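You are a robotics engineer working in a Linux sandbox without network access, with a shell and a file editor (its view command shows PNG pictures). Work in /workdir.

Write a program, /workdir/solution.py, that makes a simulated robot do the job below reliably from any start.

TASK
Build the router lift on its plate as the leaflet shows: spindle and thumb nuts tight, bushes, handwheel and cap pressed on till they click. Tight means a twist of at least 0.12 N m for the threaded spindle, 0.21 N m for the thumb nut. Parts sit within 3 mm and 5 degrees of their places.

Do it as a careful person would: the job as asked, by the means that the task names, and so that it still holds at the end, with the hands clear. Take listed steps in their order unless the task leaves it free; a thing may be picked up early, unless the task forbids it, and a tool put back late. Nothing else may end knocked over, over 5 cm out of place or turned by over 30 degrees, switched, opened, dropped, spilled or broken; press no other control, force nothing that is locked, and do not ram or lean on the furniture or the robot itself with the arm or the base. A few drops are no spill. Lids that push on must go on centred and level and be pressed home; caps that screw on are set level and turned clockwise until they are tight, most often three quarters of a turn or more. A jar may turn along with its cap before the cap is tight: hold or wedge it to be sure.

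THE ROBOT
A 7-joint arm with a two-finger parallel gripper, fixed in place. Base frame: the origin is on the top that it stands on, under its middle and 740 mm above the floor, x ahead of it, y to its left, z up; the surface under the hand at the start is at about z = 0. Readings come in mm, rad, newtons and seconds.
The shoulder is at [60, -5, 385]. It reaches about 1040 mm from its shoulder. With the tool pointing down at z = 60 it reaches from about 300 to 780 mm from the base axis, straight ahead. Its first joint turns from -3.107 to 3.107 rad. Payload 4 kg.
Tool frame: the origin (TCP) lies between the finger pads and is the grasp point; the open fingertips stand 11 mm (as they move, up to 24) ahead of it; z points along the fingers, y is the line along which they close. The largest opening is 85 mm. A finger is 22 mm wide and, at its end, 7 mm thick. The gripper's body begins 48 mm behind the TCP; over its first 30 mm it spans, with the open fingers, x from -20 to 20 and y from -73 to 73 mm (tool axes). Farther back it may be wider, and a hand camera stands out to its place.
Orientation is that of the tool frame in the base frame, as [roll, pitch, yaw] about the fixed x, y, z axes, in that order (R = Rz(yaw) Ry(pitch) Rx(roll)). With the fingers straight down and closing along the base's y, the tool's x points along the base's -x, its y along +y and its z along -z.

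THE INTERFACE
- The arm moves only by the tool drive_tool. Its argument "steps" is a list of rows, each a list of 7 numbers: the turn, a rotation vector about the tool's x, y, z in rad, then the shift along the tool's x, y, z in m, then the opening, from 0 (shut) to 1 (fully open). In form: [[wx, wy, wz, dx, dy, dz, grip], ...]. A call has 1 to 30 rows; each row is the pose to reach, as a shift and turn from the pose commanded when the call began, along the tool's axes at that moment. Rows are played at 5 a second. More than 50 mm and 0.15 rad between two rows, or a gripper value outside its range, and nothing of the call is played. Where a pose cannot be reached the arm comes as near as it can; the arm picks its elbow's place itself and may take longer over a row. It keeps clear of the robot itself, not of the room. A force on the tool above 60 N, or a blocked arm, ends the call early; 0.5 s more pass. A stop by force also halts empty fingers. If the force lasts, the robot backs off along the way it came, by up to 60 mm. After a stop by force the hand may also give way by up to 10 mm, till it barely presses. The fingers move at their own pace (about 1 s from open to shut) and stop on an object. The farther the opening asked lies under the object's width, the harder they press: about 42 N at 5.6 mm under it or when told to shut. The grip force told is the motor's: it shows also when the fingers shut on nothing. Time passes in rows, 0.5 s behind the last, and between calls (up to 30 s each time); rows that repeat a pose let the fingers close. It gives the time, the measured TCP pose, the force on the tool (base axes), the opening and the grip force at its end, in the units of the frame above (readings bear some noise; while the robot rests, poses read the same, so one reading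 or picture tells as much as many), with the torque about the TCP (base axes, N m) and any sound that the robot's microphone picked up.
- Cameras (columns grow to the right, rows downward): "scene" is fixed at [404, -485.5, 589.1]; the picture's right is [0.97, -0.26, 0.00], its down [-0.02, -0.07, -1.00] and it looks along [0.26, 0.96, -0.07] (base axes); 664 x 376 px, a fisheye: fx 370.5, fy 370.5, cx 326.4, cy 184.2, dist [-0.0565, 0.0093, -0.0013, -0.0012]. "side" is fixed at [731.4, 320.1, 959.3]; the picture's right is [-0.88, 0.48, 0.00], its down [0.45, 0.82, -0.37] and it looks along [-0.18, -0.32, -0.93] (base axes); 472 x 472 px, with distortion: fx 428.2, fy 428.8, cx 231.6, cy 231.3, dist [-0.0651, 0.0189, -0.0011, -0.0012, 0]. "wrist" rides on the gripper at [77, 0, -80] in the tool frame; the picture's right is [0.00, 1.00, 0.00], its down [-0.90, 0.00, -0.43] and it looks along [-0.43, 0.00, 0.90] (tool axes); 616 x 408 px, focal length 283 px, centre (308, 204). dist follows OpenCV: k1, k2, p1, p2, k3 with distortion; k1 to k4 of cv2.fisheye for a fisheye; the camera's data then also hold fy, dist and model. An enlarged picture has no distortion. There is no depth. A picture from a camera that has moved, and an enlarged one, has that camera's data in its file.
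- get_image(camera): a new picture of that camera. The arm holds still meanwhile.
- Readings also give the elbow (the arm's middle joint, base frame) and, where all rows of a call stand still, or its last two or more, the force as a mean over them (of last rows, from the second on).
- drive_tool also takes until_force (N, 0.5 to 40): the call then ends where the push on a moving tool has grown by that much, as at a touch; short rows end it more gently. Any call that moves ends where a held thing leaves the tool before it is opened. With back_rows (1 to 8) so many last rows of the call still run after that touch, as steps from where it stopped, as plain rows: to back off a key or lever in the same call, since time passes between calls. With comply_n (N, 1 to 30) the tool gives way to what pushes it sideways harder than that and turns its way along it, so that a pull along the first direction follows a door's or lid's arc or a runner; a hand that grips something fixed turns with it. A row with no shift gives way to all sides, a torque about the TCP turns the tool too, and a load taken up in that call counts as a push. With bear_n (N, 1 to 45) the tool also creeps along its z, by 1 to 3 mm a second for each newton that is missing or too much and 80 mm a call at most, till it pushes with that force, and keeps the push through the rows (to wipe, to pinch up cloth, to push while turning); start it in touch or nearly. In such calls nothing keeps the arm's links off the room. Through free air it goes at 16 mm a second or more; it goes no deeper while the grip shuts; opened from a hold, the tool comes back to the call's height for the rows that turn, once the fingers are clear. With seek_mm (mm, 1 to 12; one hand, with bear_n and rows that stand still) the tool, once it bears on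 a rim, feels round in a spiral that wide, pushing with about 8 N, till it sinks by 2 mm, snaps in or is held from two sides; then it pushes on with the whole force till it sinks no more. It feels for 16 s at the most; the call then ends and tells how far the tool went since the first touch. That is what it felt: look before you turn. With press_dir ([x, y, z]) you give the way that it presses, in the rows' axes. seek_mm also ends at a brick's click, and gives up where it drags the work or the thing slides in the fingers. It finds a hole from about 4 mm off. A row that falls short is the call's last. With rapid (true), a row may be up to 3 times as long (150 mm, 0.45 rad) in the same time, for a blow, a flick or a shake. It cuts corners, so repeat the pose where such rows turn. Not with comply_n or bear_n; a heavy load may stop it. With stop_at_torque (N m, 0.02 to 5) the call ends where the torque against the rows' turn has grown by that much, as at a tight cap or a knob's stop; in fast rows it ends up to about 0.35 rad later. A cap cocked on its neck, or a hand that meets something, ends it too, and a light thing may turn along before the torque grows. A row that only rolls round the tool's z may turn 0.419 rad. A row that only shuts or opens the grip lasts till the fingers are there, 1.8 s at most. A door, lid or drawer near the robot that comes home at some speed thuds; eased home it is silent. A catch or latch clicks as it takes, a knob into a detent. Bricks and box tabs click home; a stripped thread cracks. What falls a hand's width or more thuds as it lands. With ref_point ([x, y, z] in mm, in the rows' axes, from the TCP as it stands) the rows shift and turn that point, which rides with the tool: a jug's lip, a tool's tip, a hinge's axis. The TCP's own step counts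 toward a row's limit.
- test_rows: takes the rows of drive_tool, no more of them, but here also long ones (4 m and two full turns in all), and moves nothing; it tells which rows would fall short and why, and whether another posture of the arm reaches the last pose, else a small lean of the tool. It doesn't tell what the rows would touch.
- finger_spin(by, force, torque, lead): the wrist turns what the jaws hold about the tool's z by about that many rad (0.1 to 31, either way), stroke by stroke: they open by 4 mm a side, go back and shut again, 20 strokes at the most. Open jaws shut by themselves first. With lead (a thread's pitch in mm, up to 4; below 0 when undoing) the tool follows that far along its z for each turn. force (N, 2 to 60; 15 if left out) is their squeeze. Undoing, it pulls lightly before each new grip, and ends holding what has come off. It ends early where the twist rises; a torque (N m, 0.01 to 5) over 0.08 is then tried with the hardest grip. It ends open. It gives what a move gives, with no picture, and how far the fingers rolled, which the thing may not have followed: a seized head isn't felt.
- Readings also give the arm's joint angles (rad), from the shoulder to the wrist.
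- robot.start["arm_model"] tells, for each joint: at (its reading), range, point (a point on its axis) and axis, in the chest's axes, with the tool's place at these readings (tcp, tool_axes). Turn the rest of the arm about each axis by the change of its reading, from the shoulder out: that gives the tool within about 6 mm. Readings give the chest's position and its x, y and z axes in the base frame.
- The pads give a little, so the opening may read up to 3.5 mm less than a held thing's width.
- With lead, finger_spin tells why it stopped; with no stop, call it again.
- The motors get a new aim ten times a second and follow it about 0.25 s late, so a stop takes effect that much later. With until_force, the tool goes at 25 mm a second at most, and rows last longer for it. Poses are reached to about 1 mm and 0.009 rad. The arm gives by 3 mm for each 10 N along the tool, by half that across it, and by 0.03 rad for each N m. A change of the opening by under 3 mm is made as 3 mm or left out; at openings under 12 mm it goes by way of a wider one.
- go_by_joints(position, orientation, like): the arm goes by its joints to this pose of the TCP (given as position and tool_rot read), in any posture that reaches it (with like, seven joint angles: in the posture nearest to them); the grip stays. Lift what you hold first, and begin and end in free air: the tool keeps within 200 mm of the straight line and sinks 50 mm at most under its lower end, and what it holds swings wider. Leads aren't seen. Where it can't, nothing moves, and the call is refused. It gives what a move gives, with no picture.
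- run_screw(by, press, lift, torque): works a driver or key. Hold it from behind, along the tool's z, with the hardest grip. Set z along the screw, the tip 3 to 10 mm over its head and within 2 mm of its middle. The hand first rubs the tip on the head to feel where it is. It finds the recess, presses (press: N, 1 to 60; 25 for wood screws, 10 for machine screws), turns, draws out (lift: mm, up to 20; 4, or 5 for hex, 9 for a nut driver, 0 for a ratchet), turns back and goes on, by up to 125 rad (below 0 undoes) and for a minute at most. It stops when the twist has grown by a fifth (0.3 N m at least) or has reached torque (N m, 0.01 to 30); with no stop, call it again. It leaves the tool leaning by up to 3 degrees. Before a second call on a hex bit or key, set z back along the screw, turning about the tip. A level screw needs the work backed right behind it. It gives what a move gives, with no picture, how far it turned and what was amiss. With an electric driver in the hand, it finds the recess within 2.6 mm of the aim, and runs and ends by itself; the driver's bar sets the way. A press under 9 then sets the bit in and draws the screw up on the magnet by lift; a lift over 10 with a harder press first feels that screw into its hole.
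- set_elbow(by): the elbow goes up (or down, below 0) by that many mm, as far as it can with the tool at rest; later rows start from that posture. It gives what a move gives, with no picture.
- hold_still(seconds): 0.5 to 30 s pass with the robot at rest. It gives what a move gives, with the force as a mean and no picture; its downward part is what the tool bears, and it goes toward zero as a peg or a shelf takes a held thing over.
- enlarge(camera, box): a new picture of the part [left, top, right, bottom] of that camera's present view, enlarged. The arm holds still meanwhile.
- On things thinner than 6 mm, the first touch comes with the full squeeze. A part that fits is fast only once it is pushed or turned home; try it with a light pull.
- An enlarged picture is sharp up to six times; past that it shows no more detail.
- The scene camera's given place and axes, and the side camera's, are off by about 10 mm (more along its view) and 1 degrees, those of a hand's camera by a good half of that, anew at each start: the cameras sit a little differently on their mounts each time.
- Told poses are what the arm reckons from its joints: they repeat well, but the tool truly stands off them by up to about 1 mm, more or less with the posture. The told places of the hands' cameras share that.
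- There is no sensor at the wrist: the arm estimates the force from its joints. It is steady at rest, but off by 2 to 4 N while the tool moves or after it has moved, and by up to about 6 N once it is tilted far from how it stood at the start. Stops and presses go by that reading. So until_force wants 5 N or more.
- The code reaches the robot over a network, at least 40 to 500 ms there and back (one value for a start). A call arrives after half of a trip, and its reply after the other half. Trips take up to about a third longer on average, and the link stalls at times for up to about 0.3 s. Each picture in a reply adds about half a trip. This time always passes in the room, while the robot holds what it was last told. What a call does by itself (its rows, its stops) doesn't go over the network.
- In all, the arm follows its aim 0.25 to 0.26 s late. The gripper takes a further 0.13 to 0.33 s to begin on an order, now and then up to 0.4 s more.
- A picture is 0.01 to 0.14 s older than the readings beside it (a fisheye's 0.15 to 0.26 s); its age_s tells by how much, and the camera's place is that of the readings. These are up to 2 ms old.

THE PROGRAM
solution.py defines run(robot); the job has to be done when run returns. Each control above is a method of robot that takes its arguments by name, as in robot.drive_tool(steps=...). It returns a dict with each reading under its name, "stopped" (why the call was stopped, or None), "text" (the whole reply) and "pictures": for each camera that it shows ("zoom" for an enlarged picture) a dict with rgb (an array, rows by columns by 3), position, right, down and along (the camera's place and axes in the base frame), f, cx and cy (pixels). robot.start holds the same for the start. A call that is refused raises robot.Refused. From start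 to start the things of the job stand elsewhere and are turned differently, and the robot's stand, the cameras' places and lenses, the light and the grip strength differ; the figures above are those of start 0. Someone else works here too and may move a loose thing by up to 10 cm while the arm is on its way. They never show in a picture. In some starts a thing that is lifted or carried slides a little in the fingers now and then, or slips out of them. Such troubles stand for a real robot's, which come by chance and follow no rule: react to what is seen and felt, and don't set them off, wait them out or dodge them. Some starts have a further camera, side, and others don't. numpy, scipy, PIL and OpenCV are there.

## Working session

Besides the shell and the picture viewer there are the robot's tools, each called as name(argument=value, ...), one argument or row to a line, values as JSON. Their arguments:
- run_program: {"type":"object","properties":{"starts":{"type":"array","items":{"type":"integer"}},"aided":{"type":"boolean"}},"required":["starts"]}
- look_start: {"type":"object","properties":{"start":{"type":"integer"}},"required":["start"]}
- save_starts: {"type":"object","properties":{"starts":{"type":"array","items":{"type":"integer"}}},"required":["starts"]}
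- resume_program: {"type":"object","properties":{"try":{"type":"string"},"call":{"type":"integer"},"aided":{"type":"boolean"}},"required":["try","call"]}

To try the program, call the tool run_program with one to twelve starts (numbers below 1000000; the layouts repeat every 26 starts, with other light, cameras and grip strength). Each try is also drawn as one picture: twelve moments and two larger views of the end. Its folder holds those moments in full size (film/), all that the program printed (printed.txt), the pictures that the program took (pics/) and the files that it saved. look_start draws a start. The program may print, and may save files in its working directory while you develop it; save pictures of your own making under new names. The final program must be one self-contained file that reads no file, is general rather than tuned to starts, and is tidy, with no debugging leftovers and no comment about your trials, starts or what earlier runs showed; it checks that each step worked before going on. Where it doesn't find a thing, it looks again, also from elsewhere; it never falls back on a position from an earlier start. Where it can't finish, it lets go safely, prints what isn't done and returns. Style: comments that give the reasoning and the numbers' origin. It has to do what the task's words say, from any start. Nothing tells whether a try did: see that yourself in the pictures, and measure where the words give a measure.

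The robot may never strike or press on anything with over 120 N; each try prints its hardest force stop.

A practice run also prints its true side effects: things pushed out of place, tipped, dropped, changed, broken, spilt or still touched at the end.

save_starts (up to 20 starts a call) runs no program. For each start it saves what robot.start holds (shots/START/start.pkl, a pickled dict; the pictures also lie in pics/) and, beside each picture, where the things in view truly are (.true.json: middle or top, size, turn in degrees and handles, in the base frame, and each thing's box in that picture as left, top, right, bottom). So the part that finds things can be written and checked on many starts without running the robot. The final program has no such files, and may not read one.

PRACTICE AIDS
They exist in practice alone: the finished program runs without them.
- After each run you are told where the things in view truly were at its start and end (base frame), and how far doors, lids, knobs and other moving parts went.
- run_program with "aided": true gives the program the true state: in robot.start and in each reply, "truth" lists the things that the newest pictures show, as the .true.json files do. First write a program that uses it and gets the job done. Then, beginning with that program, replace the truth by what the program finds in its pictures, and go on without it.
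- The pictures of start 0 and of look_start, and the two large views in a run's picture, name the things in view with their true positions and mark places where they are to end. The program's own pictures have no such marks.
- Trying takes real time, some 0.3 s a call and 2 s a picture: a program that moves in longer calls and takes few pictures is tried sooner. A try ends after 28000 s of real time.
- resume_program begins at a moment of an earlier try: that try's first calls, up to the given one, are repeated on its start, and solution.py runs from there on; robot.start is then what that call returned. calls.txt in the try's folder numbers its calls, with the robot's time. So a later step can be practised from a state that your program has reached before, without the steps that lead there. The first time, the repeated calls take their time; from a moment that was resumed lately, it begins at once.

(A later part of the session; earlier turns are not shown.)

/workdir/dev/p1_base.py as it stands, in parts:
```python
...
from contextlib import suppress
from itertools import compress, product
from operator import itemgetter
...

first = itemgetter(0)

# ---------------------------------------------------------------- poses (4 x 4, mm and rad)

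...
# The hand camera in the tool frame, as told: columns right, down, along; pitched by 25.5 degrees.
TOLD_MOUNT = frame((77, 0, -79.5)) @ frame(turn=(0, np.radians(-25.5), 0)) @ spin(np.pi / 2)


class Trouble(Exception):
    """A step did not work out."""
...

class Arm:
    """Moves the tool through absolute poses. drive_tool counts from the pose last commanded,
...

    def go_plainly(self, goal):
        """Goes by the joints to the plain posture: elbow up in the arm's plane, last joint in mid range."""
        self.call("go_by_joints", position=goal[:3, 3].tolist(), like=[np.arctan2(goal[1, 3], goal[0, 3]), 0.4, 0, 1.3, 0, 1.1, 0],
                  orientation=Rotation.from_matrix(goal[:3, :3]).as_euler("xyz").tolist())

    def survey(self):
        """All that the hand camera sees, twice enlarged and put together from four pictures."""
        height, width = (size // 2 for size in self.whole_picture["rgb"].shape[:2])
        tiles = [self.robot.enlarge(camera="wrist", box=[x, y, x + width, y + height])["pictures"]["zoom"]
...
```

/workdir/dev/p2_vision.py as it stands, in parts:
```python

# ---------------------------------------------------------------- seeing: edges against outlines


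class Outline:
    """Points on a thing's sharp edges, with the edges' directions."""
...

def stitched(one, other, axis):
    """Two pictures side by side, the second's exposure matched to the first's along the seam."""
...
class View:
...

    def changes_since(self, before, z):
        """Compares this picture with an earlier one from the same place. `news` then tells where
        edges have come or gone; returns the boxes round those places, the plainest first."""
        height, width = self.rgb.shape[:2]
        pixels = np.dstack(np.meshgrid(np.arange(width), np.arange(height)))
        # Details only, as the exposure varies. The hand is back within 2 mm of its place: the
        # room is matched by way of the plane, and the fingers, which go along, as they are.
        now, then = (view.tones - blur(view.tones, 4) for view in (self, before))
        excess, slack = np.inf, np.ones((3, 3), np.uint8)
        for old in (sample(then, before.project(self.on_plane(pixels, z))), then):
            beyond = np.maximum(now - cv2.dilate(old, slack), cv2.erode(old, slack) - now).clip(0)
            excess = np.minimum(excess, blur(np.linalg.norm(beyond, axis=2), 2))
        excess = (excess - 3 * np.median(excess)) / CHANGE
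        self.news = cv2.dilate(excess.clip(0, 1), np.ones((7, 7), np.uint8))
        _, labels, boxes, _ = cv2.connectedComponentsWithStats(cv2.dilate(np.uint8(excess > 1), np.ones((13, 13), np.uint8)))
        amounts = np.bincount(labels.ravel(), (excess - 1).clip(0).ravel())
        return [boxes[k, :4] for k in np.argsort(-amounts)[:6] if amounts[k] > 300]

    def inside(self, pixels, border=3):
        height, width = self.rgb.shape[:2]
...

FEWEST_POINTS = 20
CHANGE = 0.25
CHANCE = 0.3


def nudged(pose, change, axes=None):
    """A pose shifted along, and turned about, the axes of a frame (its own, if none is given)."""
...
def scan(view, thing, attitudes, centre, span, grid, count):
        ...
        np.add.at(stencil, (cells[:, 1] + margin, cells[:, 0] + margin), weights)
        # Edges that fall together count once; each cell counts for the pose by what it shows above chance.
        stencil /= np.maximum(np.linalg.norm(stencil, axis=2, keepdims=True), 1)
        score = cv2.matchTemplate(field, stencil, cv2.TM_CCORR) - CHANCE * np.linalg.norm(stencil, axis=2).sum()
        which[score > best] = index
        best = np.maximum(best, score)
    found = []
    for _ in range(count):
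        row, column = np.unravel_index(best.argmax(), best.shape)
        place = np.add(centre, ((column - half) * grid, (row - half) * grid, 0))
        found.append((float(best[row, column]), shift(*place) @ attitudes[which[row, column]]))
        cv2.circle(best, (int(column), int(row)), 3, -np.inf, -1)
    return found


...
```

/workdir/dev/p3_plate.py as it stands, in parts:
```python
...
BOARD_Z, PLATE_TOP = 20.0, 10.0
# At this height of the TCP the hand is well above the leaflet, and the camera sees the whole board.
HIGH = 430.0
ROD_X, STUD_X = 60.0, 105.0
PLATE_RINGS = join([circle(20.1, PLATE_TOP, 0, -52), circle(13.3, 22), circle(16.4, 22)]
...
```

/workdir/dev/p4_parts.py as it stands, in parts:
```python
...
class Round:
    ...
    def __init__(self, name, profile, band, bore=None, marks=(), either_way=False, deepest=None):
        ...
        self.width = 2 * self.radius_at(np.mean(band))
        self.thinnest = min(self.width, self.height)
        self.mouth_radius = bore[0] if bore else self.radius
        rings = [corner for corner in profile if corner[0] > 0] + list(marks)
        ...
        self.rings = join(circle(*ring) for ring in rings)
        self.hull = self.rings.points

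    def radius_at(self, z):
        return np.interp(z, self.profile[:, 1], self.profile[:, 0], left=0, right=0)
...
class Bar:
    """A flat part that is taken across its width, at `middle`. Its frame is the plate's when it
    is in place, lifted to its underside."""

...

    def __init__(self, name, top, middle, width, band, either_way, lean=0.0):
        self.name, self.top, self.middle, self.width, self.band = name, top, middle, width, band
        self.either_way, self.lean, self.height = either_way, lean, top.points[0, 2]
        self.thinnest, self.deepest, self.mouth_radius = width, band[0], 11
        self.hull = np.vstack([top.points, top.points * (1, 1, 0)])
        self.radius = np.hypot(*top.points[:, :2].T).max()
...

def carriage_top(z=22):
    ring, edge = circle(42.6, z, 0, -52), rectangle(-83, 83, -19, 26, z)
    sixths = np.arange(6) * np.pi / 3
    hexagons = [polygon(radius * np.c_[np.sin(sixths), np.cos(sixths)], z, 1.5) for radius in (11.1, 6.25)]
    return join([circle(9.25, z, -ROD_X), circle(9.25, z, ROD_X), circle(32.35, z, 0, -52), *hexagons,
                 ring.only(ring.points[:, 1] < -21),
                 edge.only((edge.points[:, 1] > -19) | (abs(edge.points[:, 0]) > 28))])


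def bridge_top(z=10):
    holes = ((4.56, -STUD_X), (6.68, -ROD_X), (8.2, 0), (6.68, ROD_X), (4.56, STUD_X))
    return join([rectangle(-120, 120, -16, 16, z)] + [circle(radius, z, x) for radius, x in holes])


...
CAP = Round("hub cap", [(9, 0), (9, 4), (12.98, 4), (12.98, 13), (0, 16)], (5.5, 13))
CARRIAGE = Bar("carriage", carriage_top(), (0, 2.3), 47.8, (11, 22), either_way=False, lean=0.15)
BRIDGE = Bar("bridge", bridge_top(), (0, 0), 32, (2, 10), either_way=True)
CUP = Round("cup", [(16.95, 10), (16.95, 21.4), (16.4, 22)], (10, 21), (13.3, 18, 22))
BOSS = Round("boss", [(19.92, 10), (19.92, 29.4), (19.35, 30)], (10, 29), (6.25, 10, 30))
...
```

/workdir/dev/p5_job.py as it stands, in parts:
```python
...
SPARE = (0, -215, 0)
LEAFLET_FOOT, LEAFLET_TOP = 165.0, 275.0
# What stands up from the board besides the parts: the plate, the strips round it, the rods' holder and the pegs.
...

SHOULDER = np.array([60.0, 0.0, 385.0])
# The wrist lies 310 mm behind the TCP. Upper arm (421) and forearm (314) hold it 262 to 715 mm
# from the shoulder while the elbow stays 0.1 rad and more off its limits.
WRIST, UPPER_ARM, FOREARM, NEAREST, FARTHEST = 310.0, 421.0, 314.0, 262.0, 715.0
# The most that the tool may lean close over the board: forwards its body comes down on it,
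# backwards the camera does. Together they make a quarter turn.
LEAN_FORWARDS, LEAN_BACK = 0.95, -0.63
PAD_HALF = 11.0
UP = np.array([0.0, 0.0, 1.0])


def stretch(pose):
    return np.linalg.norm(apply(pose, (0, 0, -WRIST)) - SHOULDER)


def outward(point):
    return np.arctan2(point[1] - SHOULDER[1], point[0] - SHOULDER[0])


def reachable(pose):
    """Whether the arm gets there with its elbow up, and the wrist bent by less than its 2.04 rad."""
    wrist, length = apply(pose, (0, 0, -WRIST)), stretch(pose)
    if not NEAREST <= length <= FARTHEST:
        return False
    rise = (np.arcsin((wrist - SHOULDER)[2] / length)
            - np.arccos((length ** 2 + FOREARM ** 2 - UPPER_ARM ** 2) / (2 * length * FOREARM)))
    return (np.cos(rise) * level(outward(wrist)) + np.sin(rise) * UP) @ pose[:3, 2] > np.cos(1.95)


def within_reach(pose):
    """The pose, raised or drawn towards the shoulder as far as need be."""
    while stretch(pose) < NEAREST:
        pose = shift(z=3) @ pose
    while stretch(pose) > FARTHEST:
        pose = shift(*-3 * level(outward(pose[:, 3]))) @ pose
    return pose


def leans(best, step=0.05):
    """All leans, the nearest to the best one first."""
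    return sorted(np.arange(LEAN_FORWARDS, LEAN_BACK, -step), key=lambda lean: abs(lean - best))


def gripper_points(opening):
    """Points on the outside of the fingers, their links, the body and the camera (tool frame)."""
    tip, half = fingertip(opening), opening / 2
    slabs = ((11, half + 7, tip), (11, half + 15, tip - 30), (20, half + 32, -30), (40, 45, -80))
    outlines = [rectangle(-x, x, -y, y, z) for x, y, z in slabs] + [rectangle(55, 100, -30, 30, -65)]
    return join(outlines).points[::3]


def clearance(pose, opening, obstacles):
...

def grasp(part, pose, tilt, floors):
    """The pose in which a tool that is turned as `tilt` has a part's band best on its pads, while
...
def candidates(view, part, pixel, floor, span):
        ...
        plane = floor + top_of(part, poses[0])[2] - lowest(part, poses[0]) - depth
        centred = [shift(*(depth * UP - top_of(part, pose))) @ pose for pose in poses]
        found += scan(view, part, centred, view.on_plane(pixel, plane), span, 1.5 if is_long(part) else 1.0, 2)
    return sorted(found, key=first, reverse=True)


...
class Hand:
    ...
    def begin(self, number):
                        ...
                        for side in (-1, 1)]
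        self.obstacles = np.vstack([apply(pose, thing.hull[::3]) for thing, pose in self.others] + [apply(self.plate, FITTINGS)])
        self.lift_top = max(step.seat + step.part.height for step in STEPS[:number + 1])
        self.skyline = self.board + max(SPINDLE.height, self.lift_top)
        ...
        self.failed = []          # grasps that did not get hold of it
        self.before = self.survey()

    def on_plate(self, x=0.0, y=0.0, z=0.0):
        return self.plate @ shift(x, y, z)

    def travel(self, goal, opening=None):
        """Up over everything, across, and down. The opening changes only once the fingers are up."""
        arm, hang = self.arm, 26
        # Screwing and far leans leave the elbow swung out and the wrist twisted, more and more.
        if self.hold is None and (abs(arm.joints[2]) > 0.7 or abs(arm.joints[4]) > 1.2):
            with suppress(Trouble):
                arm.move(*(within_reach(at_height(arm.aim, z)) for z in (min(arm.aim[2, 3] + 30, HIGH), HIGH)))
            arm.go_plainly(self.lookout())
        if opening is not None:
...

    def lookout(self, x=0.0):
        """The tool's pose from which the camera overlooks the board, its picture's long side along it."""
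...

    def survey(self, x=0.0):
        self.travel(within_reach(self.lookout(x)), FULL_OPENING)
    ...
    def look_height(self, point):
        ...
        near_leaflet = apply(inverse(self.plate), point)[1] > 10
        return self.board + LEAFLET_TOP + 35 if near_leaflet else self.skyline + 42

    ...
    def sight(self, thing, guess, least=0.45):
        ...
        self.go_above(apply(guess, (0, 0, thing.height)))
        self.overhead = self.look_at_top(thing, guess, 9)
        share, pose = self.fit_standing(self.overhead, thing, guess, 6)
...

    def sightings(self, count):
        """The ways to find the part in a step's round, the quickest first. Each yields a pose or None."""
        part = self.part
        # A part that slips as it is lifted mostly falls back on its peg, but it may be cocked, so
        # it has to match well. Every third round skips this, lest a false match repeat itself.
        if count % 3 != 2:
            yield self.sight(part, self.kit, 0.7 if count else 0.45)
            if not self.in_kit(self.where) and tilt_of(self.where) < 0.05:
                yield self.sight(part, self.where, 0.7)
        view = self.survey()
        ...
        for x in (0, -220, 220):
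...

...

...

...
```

View /workdir/tmp/m.png

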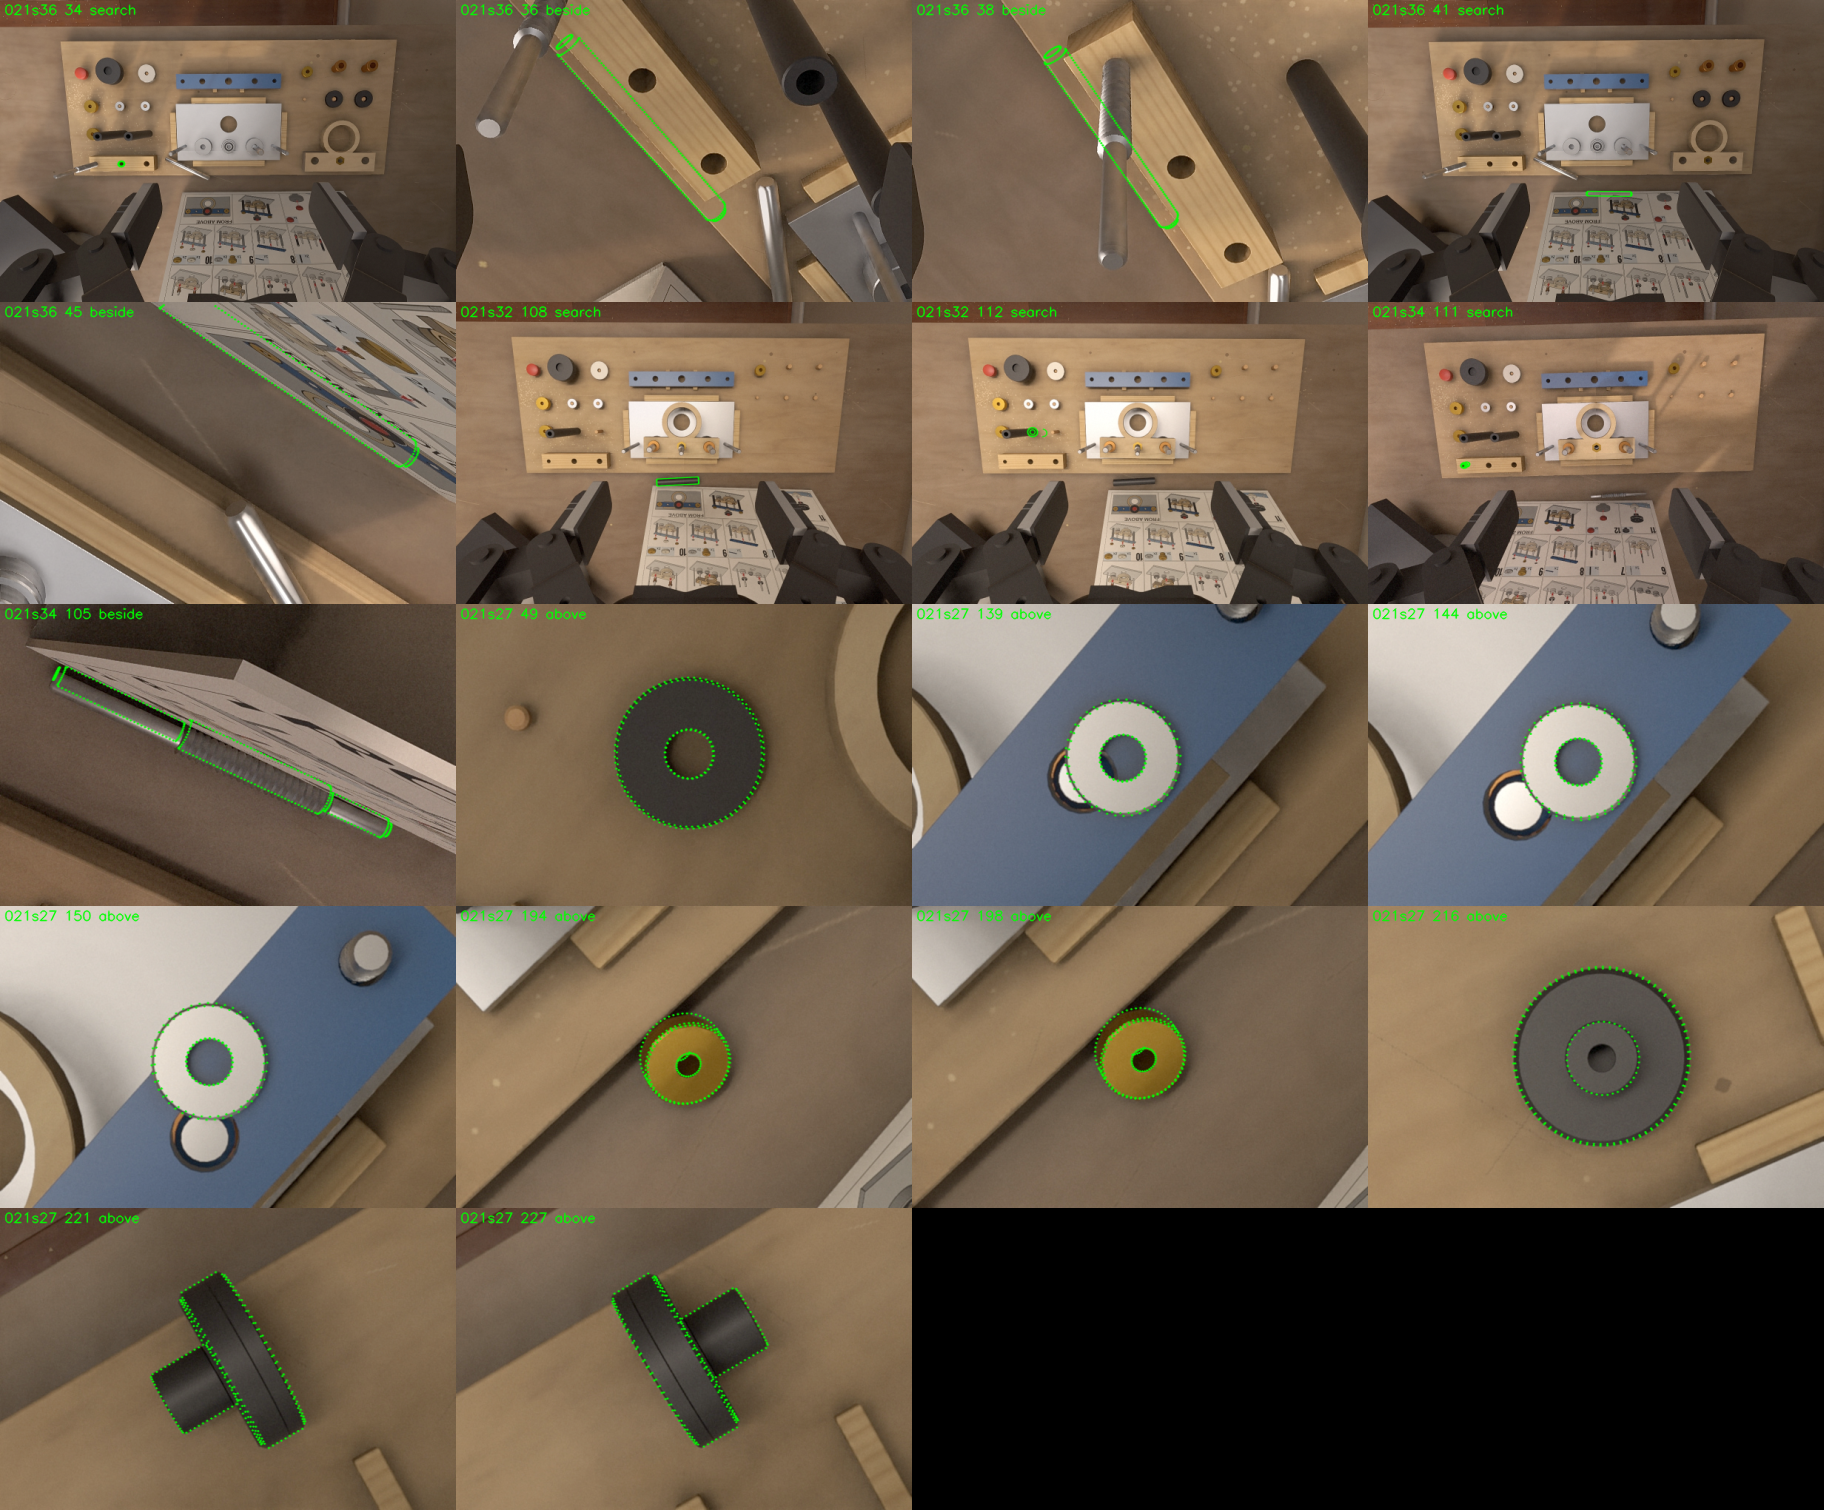

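```bash
cd /workdir/dev; rm -rf /tmp/dev_021; cp -r /workdir/dev /tmp/dev_021; cat > x5.py <<'EOF'
from ed import sub
import re
def cut(p,start,end,new):
    s=open(p).read(); a=s.index(start); b=s.index(end,a); open(p,'w').write(s[:a]+new+s[b:])
# ---- p1
cut('p1_base.py','class Trouble','class Trouble','''SHOULDER = np.array([60.0, 0.0, 385.0])
# From the arm's model: the wrist lies 310 mm behind the TCP. Upper arm and forearm hold it 262 to
# 715 mm from the shoulder while the elbow stays 0.1 rad and more off its limits.
WRIST, UPPER_ARM, FOREARM, NEAREST, FARTHEST = 310.0, 421.0, 314.0, 262.0, 715.0
# At this height of the TCP the hand is well above the leaflet, and the camera sees the whole board.
HIGH = 430.0


''')
cut('p1_base.py','class Arm:','class Arm:','''def stretch(pose):
    return np.linalg.norm(apply(pose, (0, 0, -WRIST)) - SHOULDER)


def outward(point):
    return np.arctan2(point[1] - SHOULDER[1], point[0] - SHOULDER[0])


def plain_joints(pose):
    """The joint angles for a tool's pose in the plain posture: elbow up, straight over the line
    from shoulder to wrist. There the arm sweeps least of the room."""
    wrist, length = apply(pose, (0, 0, -WRIST)), np.clip(stretch(pose), NEAREST, FARTHEST)
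    bend = np.arccos((length ** 2 - UPPER_ARM ** 2 - FOREARM ** 2) / (2 * UPPER_ARM * FOREARM))
    pitch = np.arccos((wrist - SHOULDER)[2] / stretch(pose)) - np.arcsin(np.sin(bend) * FOREARM / length)
    rest = inverse(spin(outward(wrist)) @ frame(turn=(0, pitch + bend, 0))) @ pose @ spin(np.pi)
    twist = wrap(2 * np.arctan2(rest[1, 2], rest[0, 2])) / 2
    nod = np.arctan2(rest[:3, 2] @ level(twist), rest[2, 2])
    roll = heading(inverse(spin(twist) @ frame(turn=(0, nod, 0))) @ rest)
    return np.array([outward(wrist), pitch, 0, bend, -twist, nod, -roll])


def reachable(pose):
    """Whether the plain posture gets there, 0.1 rad off the ends of the last two joints (2.04, 3.05)."""
    return NEAREST <= stretch(pose) <= FARTHEST and (abs(plain_joints(pose)[5:]) < (1.94, 2.95)).all()


def within_reach(pose):
    """The pose, raised or drawn towards the shoulder as far as need be."""
    while stretch(pose) < NEAREST:
        pose = shift(z=3) @ pose
    while stretch(pose) > FARTHEST:
        pose = shift(*-3 * level(outward(pose[:, 3]))) @ pose
    return pose


def overhead(pose):
    """High above a pose, with the fingers straight down."""
    return within_reach(tool_down((*pose[:2, 3], HIGH), heading(pose)))


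''')
cut('p1_base.py','    def go_plainly','    def survey','''    def go_plainly(self, goal):
        """Goes by the joints to the plain posture. The way is not straight, so this is for high up."""
        reply = self.call("go_by_joints", position=goal[:3, 3].tolist(), like=plain_joints(goal).tolist(),
                          orientation=Rotation.from_matrix(goal[:3, :3]).as_euler("xyz").tolist())
        if reply["stopped"]:
            raise Trouble(f"the arm stopped: {reply['stopped']}")

''')
sub('p1_base.py',[('first = itemgetter(0)\n','first = itemgetter(0)\nUP = np.array([0.0, 0.0, 1.0])\n'),
('''TOLD_MOUNT = frame((77, 0, -79.5)) @ frame(turn=(0, np.radians(-25.5), 0)) @ spin(np.pi / 2)


''','''TOLD_MOUNT = frame((77, 0, -79.5)) @ frame(turn=(0, np.radians(-25.5), 0)) @ spin(np.pi / 2)
''')])
# ---- p2
cut('p2_vision.py','    def changes_since','    def inside','''    def changes_since(self, before, z):
        """Compares this picture with an earlier one from the same place. `news` then tells where
        edges have come or gone; returns pixels amid those places, the plainest first."""
        height, width = self.rgb.shape[:2]
        pixels = np.dstack(np.meshgrid(np.arange(width), np.arange(height)))
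        # Details only, as the exposure varies. The hand is back within 2 mm of its place: the
        # room is matched by way of the plane, and the fingers, which go along, as they are.
        now, then = (view.tones - blur(view.tones, 4) for view in (self, before))
        excess, slack = np.inf, np.ones((3, 3), np.uint8)
        for old in (sample(then, before.project(self.on_plane(pixels, z))), then):
            beyond = np.maximum(now - cv2.dilate(old, slack), cv2.erode(old, slack) - now).clip(0)
            excess = np.minimum(excess, blur(np.linalg.norm(beyond, axis=2), 2))
        # In units of 0.25 tones, which grain and faint shadows stay under.
        excess = (excess - 3 * np.median(excess)) / 0.25
        self.news = cv2.dilate(excess.clip(0, 1), np.ones((7, 7), np.uint8))
        amount = blur((excess - 1).clip(0, 4), 10)
        return [pixel for score, pixel in peaks(amount, 40, 50) if score > 0.2]

''')
sub('p2_vision.py',[('''FEWEST_POINTS = 20
CHANGE = 0.25
CHANCE = 0.3


''',''),
('''class Outline:''','''# An outline with fewer points in the picture than this fits anywhere.
FEWEST_POINTS = 20


class Outline:'''),
('''# ---------------------------------------------------------------- seeing: edges against outlines


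''','''# ---------------------------------------------------------------- seeing: edges against outlines

'''),
('''def stitched(''','''def peaks(image, count, apart):
    """The highest values of an image, so many pixels apart, as (value, (column, row))."""
    image = image.copy()
    for _ in range(count):
        _, value, _, pixel = cv2.minMaxLoc(image)
        cv2.circle(image, pixel, apart, -1e9, -1)
        yield value, pixel


def stitched('''),
('''        # Edges that fall together count once; each cell counts for the pose by what it shows above chance.
''','''        # Edges that fall together count once. A cell counts for the pose by what it shows above
        # the 0.3 that clutter gives, so that neither large nor small outlines are favoured.
'''),('- CHANCE * np','- 0.3 * np'),
('''    found = []
    for _ in range(count):
        row, column = np.unravel_index(best.argmax(), best.shape)
        place = np.add(centre, ((column - half) * grid, (row - half) * grid, 0))
        found.append((float(best[row, column]), shift(*place) @ attitudes[which[row, column]]))
        cv2.circle(best, (int(column), int(row)), 3, -np.inf, -1)
    return found
''','''    return [(score, shift((column - half) * grid, (row - half) * grid) @ shift(*centre) @ attitudes[which[row, column]])
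            for score, (column, row) in peaks(best, count, 3)]
''')])
# ---- p3
sub('p3_plate.py',[('''# At this height of the TCP the hand is well above the leaflet, and the camera sees the whole board.
HIGH = 430.0
''','')])
# ---- p4
sub('p4_parts.py',[('''        self.thinnest = min(self.width, self.height)
''',''),('''        self.hull = self.rings.points
''','''        self.hull = self.rings.points
        self.solids = [self.hull]
'''),
('''    is in place, lifted to its underside."""''','''    is in place, lifted to its underside. `pieces` are convex outlines that cover its top."""'''),
('def __init__(self, name, top, middle,','def __init__(self, name, top, pieces, middle,'),
('''        self.thinnest, self.deepest, self.mouth_radius = width, band[0], 11
''','''        self.deepest, self.mouth_radius = band[0], 11
        self.solids = [piece.points for piece in pieces]
'''),
('''def carriage_top(z=22):
    ring, edge = circle(42.6, z, 0, -52), rectangle(-83, 83, -19, 26, z)
''','''def carriage(z=22):
    ring, edge = circle(42.6, z, 0, -52), rectangle(-83, 83, -19, 26, z)
'''),
('''    return join([circle(9.25, z, -ROD_X), circle(9.25, z, ROD_X), circle(32.35, z, 0, -52), *hexagons,
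                 ring.only(ring.points[:, 1] < -21),
                 edge.only((edge.points[:, 1] > -19) | (abs(edge.points[:, 0]) > 28))])
''','''    top = join([circle(9.25, z, -ROD_X), circle(9.25, z, ROD_X), circle(32.35, z, 0, -52), *hexagons,
                ring.only(ring.points[:, 1] < -21),
                edge.only((edge.points[:, 1] > -19) | (abs(edge.points[:, 0]) > 28))])
    return Bar("carriage", top, (ring, edge), (0, 2.3), 47.8, (11, 22), either_way=False, lean=0.15)
'''),
('def bridge_top(z=10):','def bridge(z=10):'),
('''    return join([rectangle(-120, 120, -16, 16, z)] + [circle(radius, z, x) for radius, x in holes])
''','''    top = join([rectangle(-120, 120, -16, 16, z)] + [circle(radius, z, x) for radius, x in holes])
    return Bar("bridge", top, (top,), (0, 0), 32, (2, 10), either_way=True)
'''),
('''CARRIAGE = Bar("carriage", carriage_top(), (0, 2.3), 47.8, (11, 22), either_way=False, lean=0.15)
BRIDGE = Bar("bridge", bridge_top(), (0, 0), 32, (2, 10), either_way=True)
''','''CARRIAGE, BRIDGE = carriage(), bridge()
''')])
# ---- p5
cut('p5_job.py','LEAFLET_FOOT, LEAFLET_TOP','def grasp(part','''

# ---------------------------------------------------------------- room for the hand

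# The board and what is fixed on it, as the outlines of their tops: the plate, the strips round it,
# the bridge's rests, the rods' holder and the pegs.
FITTINGS = [rectangle(-390, 390, -245, 75, 0), rectangle(-125, 125, -100, 35, PLATE_TOP),
            rectangle(-88, 88, -115, 50, 8), rectangle(-140, 140, -80, 15, 8),
            rectangle(-37, -27, -172, -128, 8), rectangle(27, 37, -172, -128, 8), rectangle(177, 333, 22, 58, 25)]
PEGS = {BEARING: (3.5, 10), BUFFER: (5.5, 8), BUSH: (5.8, 20), TUBE: (4, 33), COLLAR: (3.5, 12), WASHER: (7, 12),
        SCALE: (3.5, 8), NUT: (3.5, 10)}
FITTINGS += [circle(*PEGS[step.part], *step.kit[:2]) for step in STEPS if step.part in PEGS]
# The leaflet stands behind the board and leans back by 30 degrees. Its frame is at its foot.
LEAFLET_HALF, LEAFLET_TOP, LEAFLET_SLOPE = 213.0, 295.0, 0.58
LEAFLET = join([line((-LEAFLET_HALF, 0, 0), (LEAFLET_HALF, 0, 0), 2)]
               + [line((x, 0, 0), (x, 70 * LEAFLET_SLOPE, 70), 2) for x in (-LEAFLET_HALF, LEAFLET_HALF)])
LEAFLET_SLICES = [rectangle(-LEAFLET_HALF, LEAFLET_HALF, z * LEAFLET_SLOPE, 190, z + 5) for z in np.arange(0, LEAFLET_TOP, 5)]
# The most that the tool may lean close over the board: forwards its body comes down on it,
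# backwards the camera does. Together they make a quarter turn.
LEAN_FORWARDS, LEAN_BACK = 0.95, -0.63
PAD_HALF = 11.0


def leaflet_in(view, plate):
    """The leaflet's pose in a survey. The board's own edge, which would pass for it, is ruled out."""
    attitudes = [spin(heading(plate) + turn) for turn in np.arange(-0.3, 0.3, 0.006)]
    found = scan(view, LEAFLET, attitudes, apply(plate, (0, 150, -BOARD_Z)), 220, 2.0, 200)
    return max(found, key=lambda one: (apply(inverse(plate), one[1][:3, 3])[1] > 90, one[0]))[1]


class Relief:
    """How high things stand within 320 mm of a point. The hand comes straight down, so whatever
    overhangs counts as solid. Each of the solids is given by points, and is convex from above."""

    CELL, COUNT = 1.25, 512

    def __init__(self, centre, solids):
        self.corner = centre[:2] - self.CELL * self.COUNT / 2
        self.heights = np.zeros((self.COUNT, self.COUNT), np.float32)
        for points in sorted(solids, key=lambda points: points[:, 2].max()):
            cv2.fillConvexPoly(self.heights, cv2.convexHull(self.cells(points)), points[:, 2].max())
        self.levels = np.unique(self.heights)
        # For each level, how far it is to a higher place; below 0 inside one.
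        gaps = [np.subtract(*(cv2.distanceTransform(np.uint8(mask), cv2.DIST_L2, 5) for mask in (free, ~free)))
                for free in (self.heights <= z for z in (-1, *self.levels))]
        self.gaps = (np.clip(gaps, -80, 80) - 0.5).astype(np.float16) * self.CELL

    def cells(self, points):
        return np.round((points[..., :2] - self.corner) / self.CELL).astype(np.int32)

    def floors(self, points):
        """The heights found under these points."""
        column, row = self.cells(points).T
        return np.unique(self.heights[row, column])

    def room(self, balls, way=(0, 0, 0)):
        """The least level gap that these balls (x, y, z, radius) keep, if they are shifted so."""
        centres, radii = balls[:, :3] + way, balls[:, 3]
        column, row = self.cells(centres).clip(0, self.COUNT - 1).T
        return float((self.gaps[np.searchsorted(self.levels, centres[:, 2] - radii), row, column] - radii).min())


def as_balls(points, radius=0.0):
    return np.c_[points, np.full(len(points), radius)]


@cache
def gripper_points(opening):
    """Points on the outside of fingers, links, body and camera (tool frame), as told and as seen."""
    tip, half = fingertip(opening), opening / 2
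    # A finger's sections: z, half its width, and its outside.
    sections = np.array([(-90, 22, 70), (-64, 20, max(half + 31, 66)), (tip - 46, 20, half + 31), (tip - 36, 14, half + 22),
                         (tip - 19, 14, half + 14), (tip - 16, PAD_HALF, half + 8), (tip, PAD_HALF, half + 7)])
    outlines = [circle(43, -80), circle(43, -110), rectangle(45, 105, -25, 25, -62), rectangle(30, 85, -45, 45, -150)]
    for z in np.arange(tip, -90, -5):
        x, y = (np.interp(z, sections[:, 0], column) for column in sections.T[1:])
        outlines += [rectangle(-x, x, side * half * (z > -60), side * y, z) for side in (-1, 1)]
    return join(outlines).points


def arm_balls(tool, opening):
    """The hand at a pose as points, with the wrist and forearm as a chain of balls."""
    azimuth, pitch = plain_joints(tool)[:2]
    elbow = SHOULDER + UPPER_ARM * (np.sin(pitch) * level(azimuth) + np.cos(pitch) * UP)
    neck, wrist = apply(tool, [(0, 0, -175), (0, 0, -WRIST)])
    chain = np.vstack([np.linspace(neck, wrist, 6), np.linspace(wrist, elbow, 10)])
    return np.vstack([as_balls(apply(tool, gripper_points(opening))), as_balls(chain, 50)])


# ---------------------------------------------------------------- grasps

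# opening: how wide the fingers come down; pose: the part's, which way up it is taken to be.
Grasp = namedtuple("Grasp", "worth room tool opening pose")


def leans(best, step=0.05):
    """All leans, the nearest to the best one first."""
    return sorted(np.arange(LEAN_FORWARDS, LEAN_BACK, -step), key=lambda lean: abs(lean - best))


''')
sub('p1_base.py',[('from itertools','from functools import cache\nfrom itertools')])
sub('p5_job.py',[
('''        centred = [shift(*(depth * UP - top_of(part, pose))) @ pose for pose in poses]
        found += scan(view, part, centred, view.on_plane(pixel, plane), span, 1.5 if is_long(part) else 1.0, 2)
''','''        centred = [shift(*(depth * UP - top_of(part, pose))) @ pose for pose in poses]
        if plane < view.camera[2, 3] - 100:      # higher up it would touch the fingers
            found += scan(view, part, centred, view.on_plane(pixel, plane), span, 1.5 if is_long(part) else 1.0, 2)
'''),
('''        self.obstacles = np.vstack([apply(pose, thing.hull[::3]) for thing, pose in self.others] + [apply(self.plate, FITTINGS)])
''',''),
('''        self.before = self.survey()
''','''        self.before = self.survey()
        self.leaflet = leaflet_in(self.before, self.plate)
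        note("leaflet", self.before, LEAFLET, self.leaflet)

    def relief(self, point):
        solids = [apply(pose, solid) for thing, pose in self.others for solid in thing.solids]
        solids += [apply(self.plate, top.points) for top in FITTINGS]
        return Relief(point, solids + [apply(self.leaflet, top.points) for top in LEAFLET_SLICES])
'''),
('return self.board + LEAFLET_TOP + 35 if','return LEAFLET_TOP + 35 if'),
])
cut('p5_job.py','    def travel(','    def lookout','''    def above(self, pose, hang=26):
        """Over a pose, so high that what hangs so far below the TCP passes over everything."""
        return within_reach(at_height(pose, max(pose[2, 3], self.skyline + 15 + hang)))

    def travel(self, goal, opening=None):
        """Up over everything, across, and down. The opening changes only once the fingers are up."""
        arm, hang = self.arm, 26
        if self.hold is not None:
            hang = max(hang, *(pose[2, 3] - lowest(self.part, pose @ self.hold) for pose in (arm.aim, goal)))
        start, end = self.above(arm.aim, hang), self.above(goal, hang)
        # The first and last 30 mm go straight, even where the height has to give way to the reach.
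        rise, fall = (within_reach(at_height(low, min(low[2, 3] + 30, high[2, 3])))
                      for low, high in ((arm.aim, start), (goal, end)))
        way = [rise, start]
        if opening is not None:
            if start[2, 3] > arm.aim[2, 3] + 10:
                arm.move(*way)
                way = []
            arm.opening = min(opening, FULL_OPENING)
        # Screwing and wide turns swing the elbow out, more and more, till it meets the room;
        # and the last joint can't go all the way round.
        swung = abs(arm.joints - plain_joints(arm.pose)).max() > 0.6
        turn = plain_joints(overhead(goal))[6] - plain_joints(overhead(start))[6]
        if abs(turn) > 2 or swung and self.hold is None:
            arm.move(*way, overhead(start), step=30)
            arm.go_plainly(overhead(goal))
            start, way = arm.aim, []
        way += [within_reach(between(start, end, k / 4)) for k in (1, 2, 3)]
        arm.move(*way, end, fall, goal, step=40 if self.hold is None else 30)

    def comes_down_on(self, tool):
        """Whether the arm can come down to a pose from above, in one posture."""
        return reachable(tool) and all(reachable(pose) and abs(plain_joints(pose) - plain_joints(tool))[6] < 2
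                                       for pose in (self.above(tool), overhead(tool)))

''')
cut('p5_job.py','    def sightings(','    def is_other','''    def sightings(self, count):
        """The ways to find the part in a step's round, the quickest first. Each yields a pose or None."""
        part = self.part
        # A part that slips as it is lifted mostly falls back on its peg, but it may be cocked, so
        # it has to match well. Every third round skips this, lest a false match repeat itself.
        if count % 3 != 2:
            if self.in_kit(self.where) or tilt_of(self.where) < 0.05:
                yield self.sight(part, self.where, 0.7 if count else 0.45)
            else:
                yield self.best_of([[self.where]], 1.35)
        view = self.survey()
        yield self.search(view, view.changes_since(self.before, self.board), 0.6)
        yield self.sight(part, self.kit)
        # It was moved before this step, or is hidden from here. With no change to go by, both looks
        # must match well: straight edges alone make a lying rod match by 1.25.
        spots = [self.kit @ shift(x, y) for x, y in product((-55, 55), repeat=2)]
        spots += [self.on_plate(x, -30) for x in (-100, 0, 100)]
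        for x in (0, -220, 220):
            view = self.survey(x)
            yield self.search(view, [view.project(spot[:3, 3]) for spot in spots], 1.3)

    def floors_at(self, view, pixel):
        """The heights on which a part may lie that shows at a pixel: the table, the board, or
        any level of the lift. None on the leaflet or out of reach."""
        spot = view.on_plane(pixel, 10)
        along, behind, _ = apply(inverse(self.leaflet), spot)
        if abs(along) < LEAFLET_HALF and behind > 25 or not 170 < np.linalg.norm((spot - SHOULDER)[:2]) < 900:
            return []
        x, y, _ = apply(inverse(self.plate), spot)
        floors = [self.board * (abs(x) < 390 and -245 < y < 75)]
        if abs(x) < 160 and -100 < y < 60:
            floors += list(self.board + np.arange(PLATE_TOP + 10, self.lift_top + 15, 30))
        return floors

    def search(self, view, pixels, least):
        """The part's pose, if it shows near one of these pixels of a survey; else None."""
        pixels = [pixel for pixel in pixels if self.floors_at(view, pixel)][:7]
        found = sorted((one for pixel in pixels for floor in self.floors_at(view, pixel)
                        for one in candidates(view, self.part, pixel, floor, 60)), key=first, reverse=True)
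        note("search", view, self.part, found[0][1] if found else None, len(pixels), [score for score, _ in found[:3]])
        guesses, places = [pose for score, pose in found if score > 15 and not self.is_other(pose)], []
        while guesses and len(places) < 3:
            pixels = view.project([centre_of(self.part, guess) for guess in guesses])
            near = np.linalg.norm(pixels - pixels[0], axis=1) < 25
            places.append(list(compress(guesses, near))[:3])
            guesses = list(compress(guesses, ~near))
        return self.best_of(places, least)

    def best_of(self, places, least):
        """Looks closely at places, each given as guesses of the part's pose, till one matches
        beyond doubt. The best pose, if the shares of its two looks add up to `least`; else None."""
        best = (least, None, None)
        for guesses in places:
            with suppress(Trouble):
                fit = self.inspect(guesses)
                best = best if self.is_other(fit[1]) else max(best, fit, key=first)
            if best[1] is not None and best[0] > (1.35 if is_long(self.part) else 1.1):
                break
        _, pose, self.overhead = best
        return None if pose is None else self.settled(pose)

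''')
cut('p5_job.py','        floors = np.array([self.floor_under','    def foot(','''        floors = self.relief(pose[:3, 3]).floors(apply(pose, part.hull))
        above = lowest(part, pose) - floors
        off = above[0] if above[0] < 0 else min(above, key=abs)
        return shift(z=-off) @ pose if off < 2 and (off > -2 or above[0] < 0) else pose

    def grasps(self, pose, relief):
        """Ways to take the part as it lies."""
        part, centre, in_kit = self.part, centre_of(self.part, pose), self.in_kit(pose)
        # The fingers close level and across its axis.
        if part.is_bar or slant(pose) > 0.12:
            yaws = (heading(pose) if part.is_bar else np.arctan2(pose[1, 2], pose[0, 2])) + np.array([0, np.pi])
        else:
            yaws = outward(centre) + np.arange(-10, 11) * 0.25
        for yaw in yaws:
            usable = (lean for lean in leans(part.lean, 0.05 if in_kit or part.is_bar else 0.158)
                      if reachable(tool_down(centre + (part.height / 2 + 50) * UP, yaw, lean))
                      and self.comes_down_on(tool_down(centre + 10 * UP, yaw, lean)))
            for lean in islice(usable, 1 if in_kit or part.is_bar else None):
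                tool = tool_down((0, 0, 0), yaw, lean)
                standing = upright_lean(inverse(tool) @ pose)
                tilt, next_lean = setting_down(standing)
                # The tips must stay above its floor both now and when it is set down again.
                next_up = tool[:3, :3] @ tool_down((0, 0, 0), yaw, next_lean)[2, :3]
                floors = [(next_up, (apply(pose, part.hull) @ next_up).min() + 0.7) if tilt else band_floor(part, pose)]
                tool = grasp(part, pose, tool, floors + [(UP, lowest(part, pose) + 0.7)] * (not in_kit))
                rounds = 0 if goes_in(part, standing) else 1 + abs(tilt) / (np.pi / 2)
                failed = any(abs(tool - other)[:3, 3].max() < 8 and abs(tool - other)[:3, :3].max() < 0.3
                             for other in self.failed)
                # Weighed against mm of room: turning the hand, leaning it, further rounds of setting
                # the part down, a tumble as it is set down, and a grasp that has failed before.
                cost = (abs(wrap(yaw - outward(centre))) + 5 * min(abs(standing - part.lean), 1) + 6 * rounds
                        + 20 * abs(wrap(standing + tilt - next_lean)) + 15 * failed)
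                for spare in (14, 7):
                    room = relief.room(arm_balls(tool, part.width + spare))
                    yield Grasp(min(room, spare / 1.4) - cost, room, tool, part.width + spare, pose)

    def in_kit(self, pose):
        return np.linalg.norm(pose[:3, 3] - self.kit[:3, 3]) < 5 and slant(pose) < 0.1

    def come_down(self, ready, opening):
        """Travels to a pose in a place that is less well known, and feels the way down to it."""
        self.travel(self.above(ready), opening)
        if self.arm.feel(ready, 5, 12):
            raise Trouble("something is in the hand's way")

    def drag(self, pose, relief, grasps):
        """Where the fingers have no room round the part, their shut tips bear on its top and draw
        it the shortest way to where they have."""
        arm, part, top = self.arm, self.part, top_of(self.part, pose)
        body = as_balls(apply(pose, part.hull) + 2 * UP)
        hands = [arm_balls(one.tool, one.opening)[::2] for one in grasps[::2]]
        sides, presses = np.arange(16) * np.pi / 8, []
        spots = [top] + [top + 0.6 * part.radius * level(side) for side in sides[::2] if slant(pose) < 0.3]
        for spot, yaw, lean in product(spots, sides, (0, 0.3, 0.6, -0.3)):
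            tool = tool_down((0, 0, 0), yaw, lean)
            tool = shift(*spot - apply(tool, (-np.sign(lean) * PAD_HALF, 0, fingertip(0)))) @ tool
            if self.comes_down_on(tool):
                presses.append((np.linalg.norm(spot - top) / 3 + 5 * abs(lean), tool, arm_balls(tool, 0)))
        presses = sorted(presses, key=lambda press: press[0] - min(relief.room(press[2]), 8))[:30]
        for length, side in product(np.arange(15, 200, 15), sides):
            path = np.arange(0, length + 1, 5)[:, None] * level(side)
            if (min(relief.room(body, way) for way in path) < min(relief.room(body), 0) - 0.7
                    or not any(relief.room(hand, path[-1]) > 6 for hand in hands)):
                continue
            for _, tool, hand in presses:
                if reachable(shift(*path[-1]) @ tool) and min(relief.room(hand, way) for way in path) > 1:
                    self.come_down(shift(z=10) @ tool, 0)
                    touched = arm.feel(shift(z=-8) @ tool, 1.5, 8)
                    note("drag", None, None, None, touched, arm.pose[2, 3] - tool[2, 3], length, wrap(side - self.along), lean_of(tool), arm.reply["ft_force"])
                    with suppress(Trouble):      # leaving the part may be told as a loss of it
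                        arm.feel(shift(*path[-1]) @ arm.aim, 3, 15)
                    note("dragged", None, None, None, (arm.pose - tool)[:3, 3], arm.reply["ft_force"])
                    self.where = shift(*(arm.pose - tool)[:2, 3]) @ pose
                    arm.move(shift(z=15) @ arm.aim, step=5)
                    return
        raise Trouble("the hand can't get at it")

    def pick(self, pose):
        """Takes the part and lifts it off its peg. Tells whether it did, or could only make room."""
        arm, part, relief = self.arm, self.part, self.relief(pose[:3, 3])
        options = list(self.grasps(pose, relief))
        if part.either_way and slant(pose) > 1.2:
            options += self.grasps(flipped(part, pose), relief)
        if not options:
            raise Trouble("it lies out of reach")
        # Two grasps that failed show that there is less room than the map tells.
        free = [one for one in options if one.room > 1 + 2 * len(self.failed)]
        note("grasps", None, None, None, len(options), len(free), max(one.room for one in options))
        if not free and not self.in_kit(pose):
            self.failed = []
            self.drag(pose, relief, options)
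            return False
        _, room, grip, opening, pose = max(free or options, key=first)
        self.failed.append(grip)
        depth = top_of(part, pose)[2] - tips_height(grip, part.width)
        note("plan", None, None, None, room, opening - part.width, wrap(heading(grip) - self.along), lean_of(grip), depth)
        ready = shift(z=depth + 20) @ grip
        if self.in_kit(pose):
            self.travel(ready, opening)
        else:
            self.come_down(ready, opening)
        # A last look: it may have been moved meanwhile.
        share, seen = self.fit_standing(self.look_at_top(part, pose, 6), part, pose, 3, [self.overhead])
        if share < 0.25:
            raise Trouble("it is no longer where it was seen")
        grip = (seen @ inverse(pose) if part.is_bar else shift(*(seen - pose)[:3, 3])) @ grip
        arm.move(shift(z=depth + 4) @ grip)
        if arm.feel(grip, 3):
            # The height of a part that lies askew is less sure, so there the touch tells the floor.
            note("met", None, None, None, arm.pose[2, 3] - grip[2, 3], arm.reply["ft_force"])
            if arm.pose[2, 3] > grip[2, 3] + (2 if slant(pose) < 0.12 else min(depth - 3, 6)):
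                raise Trouble("the fingers met something")
            arm.move(shift(z=fingertip(part.width) - fingertip(arm.opening) + 0.5) @ arm.aim)
        # Off its peg, which keeps it round, the full squeeze would close the rubber's hole by 4 mm.
        arm.set_opening(part.width - 1.8 if part is BUFFER and not self.in_kit(pose) else 0)
        note("gripped", None, None, None, arm.width, arm.reply["gripper_force"], lean_of(grip), depth, heading(grip) - self.along)
        if arm.width < part.width / 2:
            raise Trouble("the fingers shut on nothing")
        self.failed = []
        # The pads square it and bring it to their middle.
        hold = inverse(arm.pose) @ seen
        middle = apply(hold, (*part.middle, np.mean(part.band)))
        across = hold[:3, 1] * np.sign(hold[1, 1]) if part.is_bar else (0, 1, 0) - hold[:3, 2] * hold[1, 2]
        self.hold = frame(middle * (1, 0, 1), np.cross(across, (0, 1, 0))) @ shift(*-middle) @ hold
        self.taken_at, arm.dropped, self.tight = arm.aim, False, False
        arm.move(shift(z=32) @ arm.aim, step=8)
        return True

''')
sub('p1_base.py',[('import compress, product','import compress, islice, product')])
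sub('p5_job.py',[('arm.width > self.part.thinnest - 4','arm.width > self.part.width / 2'),
('''            self.pick(pose)
            lean''','''            if not self.pick(pose):
                return False
            lean'''),
('self.overhead','self.top_view'),
('''            try:
                self.lower_and_release(self.taken_at)
            except Trouble:
                pass
''','''            with suppress(Trouble):
                self.lower_and_release(self.taken_at)
'''),
])
sub('p6_run.py',[('''        arm.move(*(within_reach(at_height(arm.aim, z)) for z in (min(arm.aim[2, 3] + 30, HIGH), HIGH)))
''','''        arm.move(within_reach(at_height(arm.aim, max(arm.aim[2, 3], 260))), overhead(arm.aim))
''')])
EOF
python3 x5.py && cat > d3.py <<'EOF'
exec(open('ol.py').read())
import time
ims=[]
for r in ('021s26','021s27','021s29','021s30','021s31','021s32','021s34','021s35','021s36','020s2','020s3','020s4','020s5','020s8','020s9','020s10'):
    try: L=load(r)
    except Exception: continue
    plate,_=state(r); S=[l for l in L if l['tag'] in('search','survey','after') and 'jpg' in l]
    if not S: continue
    out=[]
    for l in S[:3]:
        v=view_of(l); t=time.time(); p=leaflet_in(v,plate); q=inverse(plate)@p; out.append((*q[:2,3].round(0),round(np.degrees(heading(q)),1)))
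    print(r,np.array(out).tolist(),round(time.time()-t,1)); ims.append(over(l,v,LEAFLET,p)[408:])
ims=[cv2.resize(i,(616,204),interpolation=cv2.INTER_AREA) for i in ims]
mont(ims,3,'/workdir/tmp/m.png')
EOF
python3 d3.py
```

```text
021s26 [[-13.0, 151.0, -9.3], [-20.0, 173.0, -12.7], [-20.0, 173.0, -12.7]] 1.1
021s27 [[-10.0, 149.0, 7.9], [-31.0, 144.0, 7.9], [-31.0, 144.0, 7.9]] 1.1
021s29 [[37.0, 156.0, -4.8], [37.0, 156.0, -4.8], [37.0, 156.0, -4.8]] 1.1
021s30 [[-24.0, 149.0, 9.3], [-24.0, 149.0, 8.9], [-24.0, 149.0, 8.9]] 1.1
021s31 [[-42.0, 156.0, 6.5], [-42.0, 156.0, 6.5], [-42.0, 156.0, 6.5]] 1.0
021s32 [[-141.0, 122.0, -1.4], [-144.0, 122.0, -1.4], [-144.0, 122.0, -1.4]] 1.2
021s34 [[75.0, 143.0, 0.0], [72.0, 143.0, 0.0], [74.0, 142.0, 0.7]] 1.4
021s35 [[47.0, 166.0, -2.1], [47.0, 166.0, -2.1], [47.0, 166.0, -2.1]] 1.1
021s36 [[-90.0, 105.0, 2.1], [-93.0, 124.0, 0.7], [-92.0, 126.0, 0.7]] 1.2
020s3 [[38.0, 154.0, -4.8], [40.0, 156.0, -4.5], [40.0, 156.0, -4.5]] 1.2
020s5 [[-42.0, 156.0, 6.5], [-28.0, 156.0, 6.5], [-44.0, 155.0, 6.5]] 1.1
020s8 [[74.0, 144.0, 0.7], [74.0, 144.0, 0.7], [74.0, 144.0, 0.7]] 1.2
020s9 [[24.0, 165.0, -2.1], [26.0, 167.0, -2.1], [23.0, 167.0, -2.1]] 1.1
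020s10 [[-91.0, 105.0, 2.4], [-91.0, 105.0, 2.4], [-91.0, 105.0, 2.4]] 1.1
```

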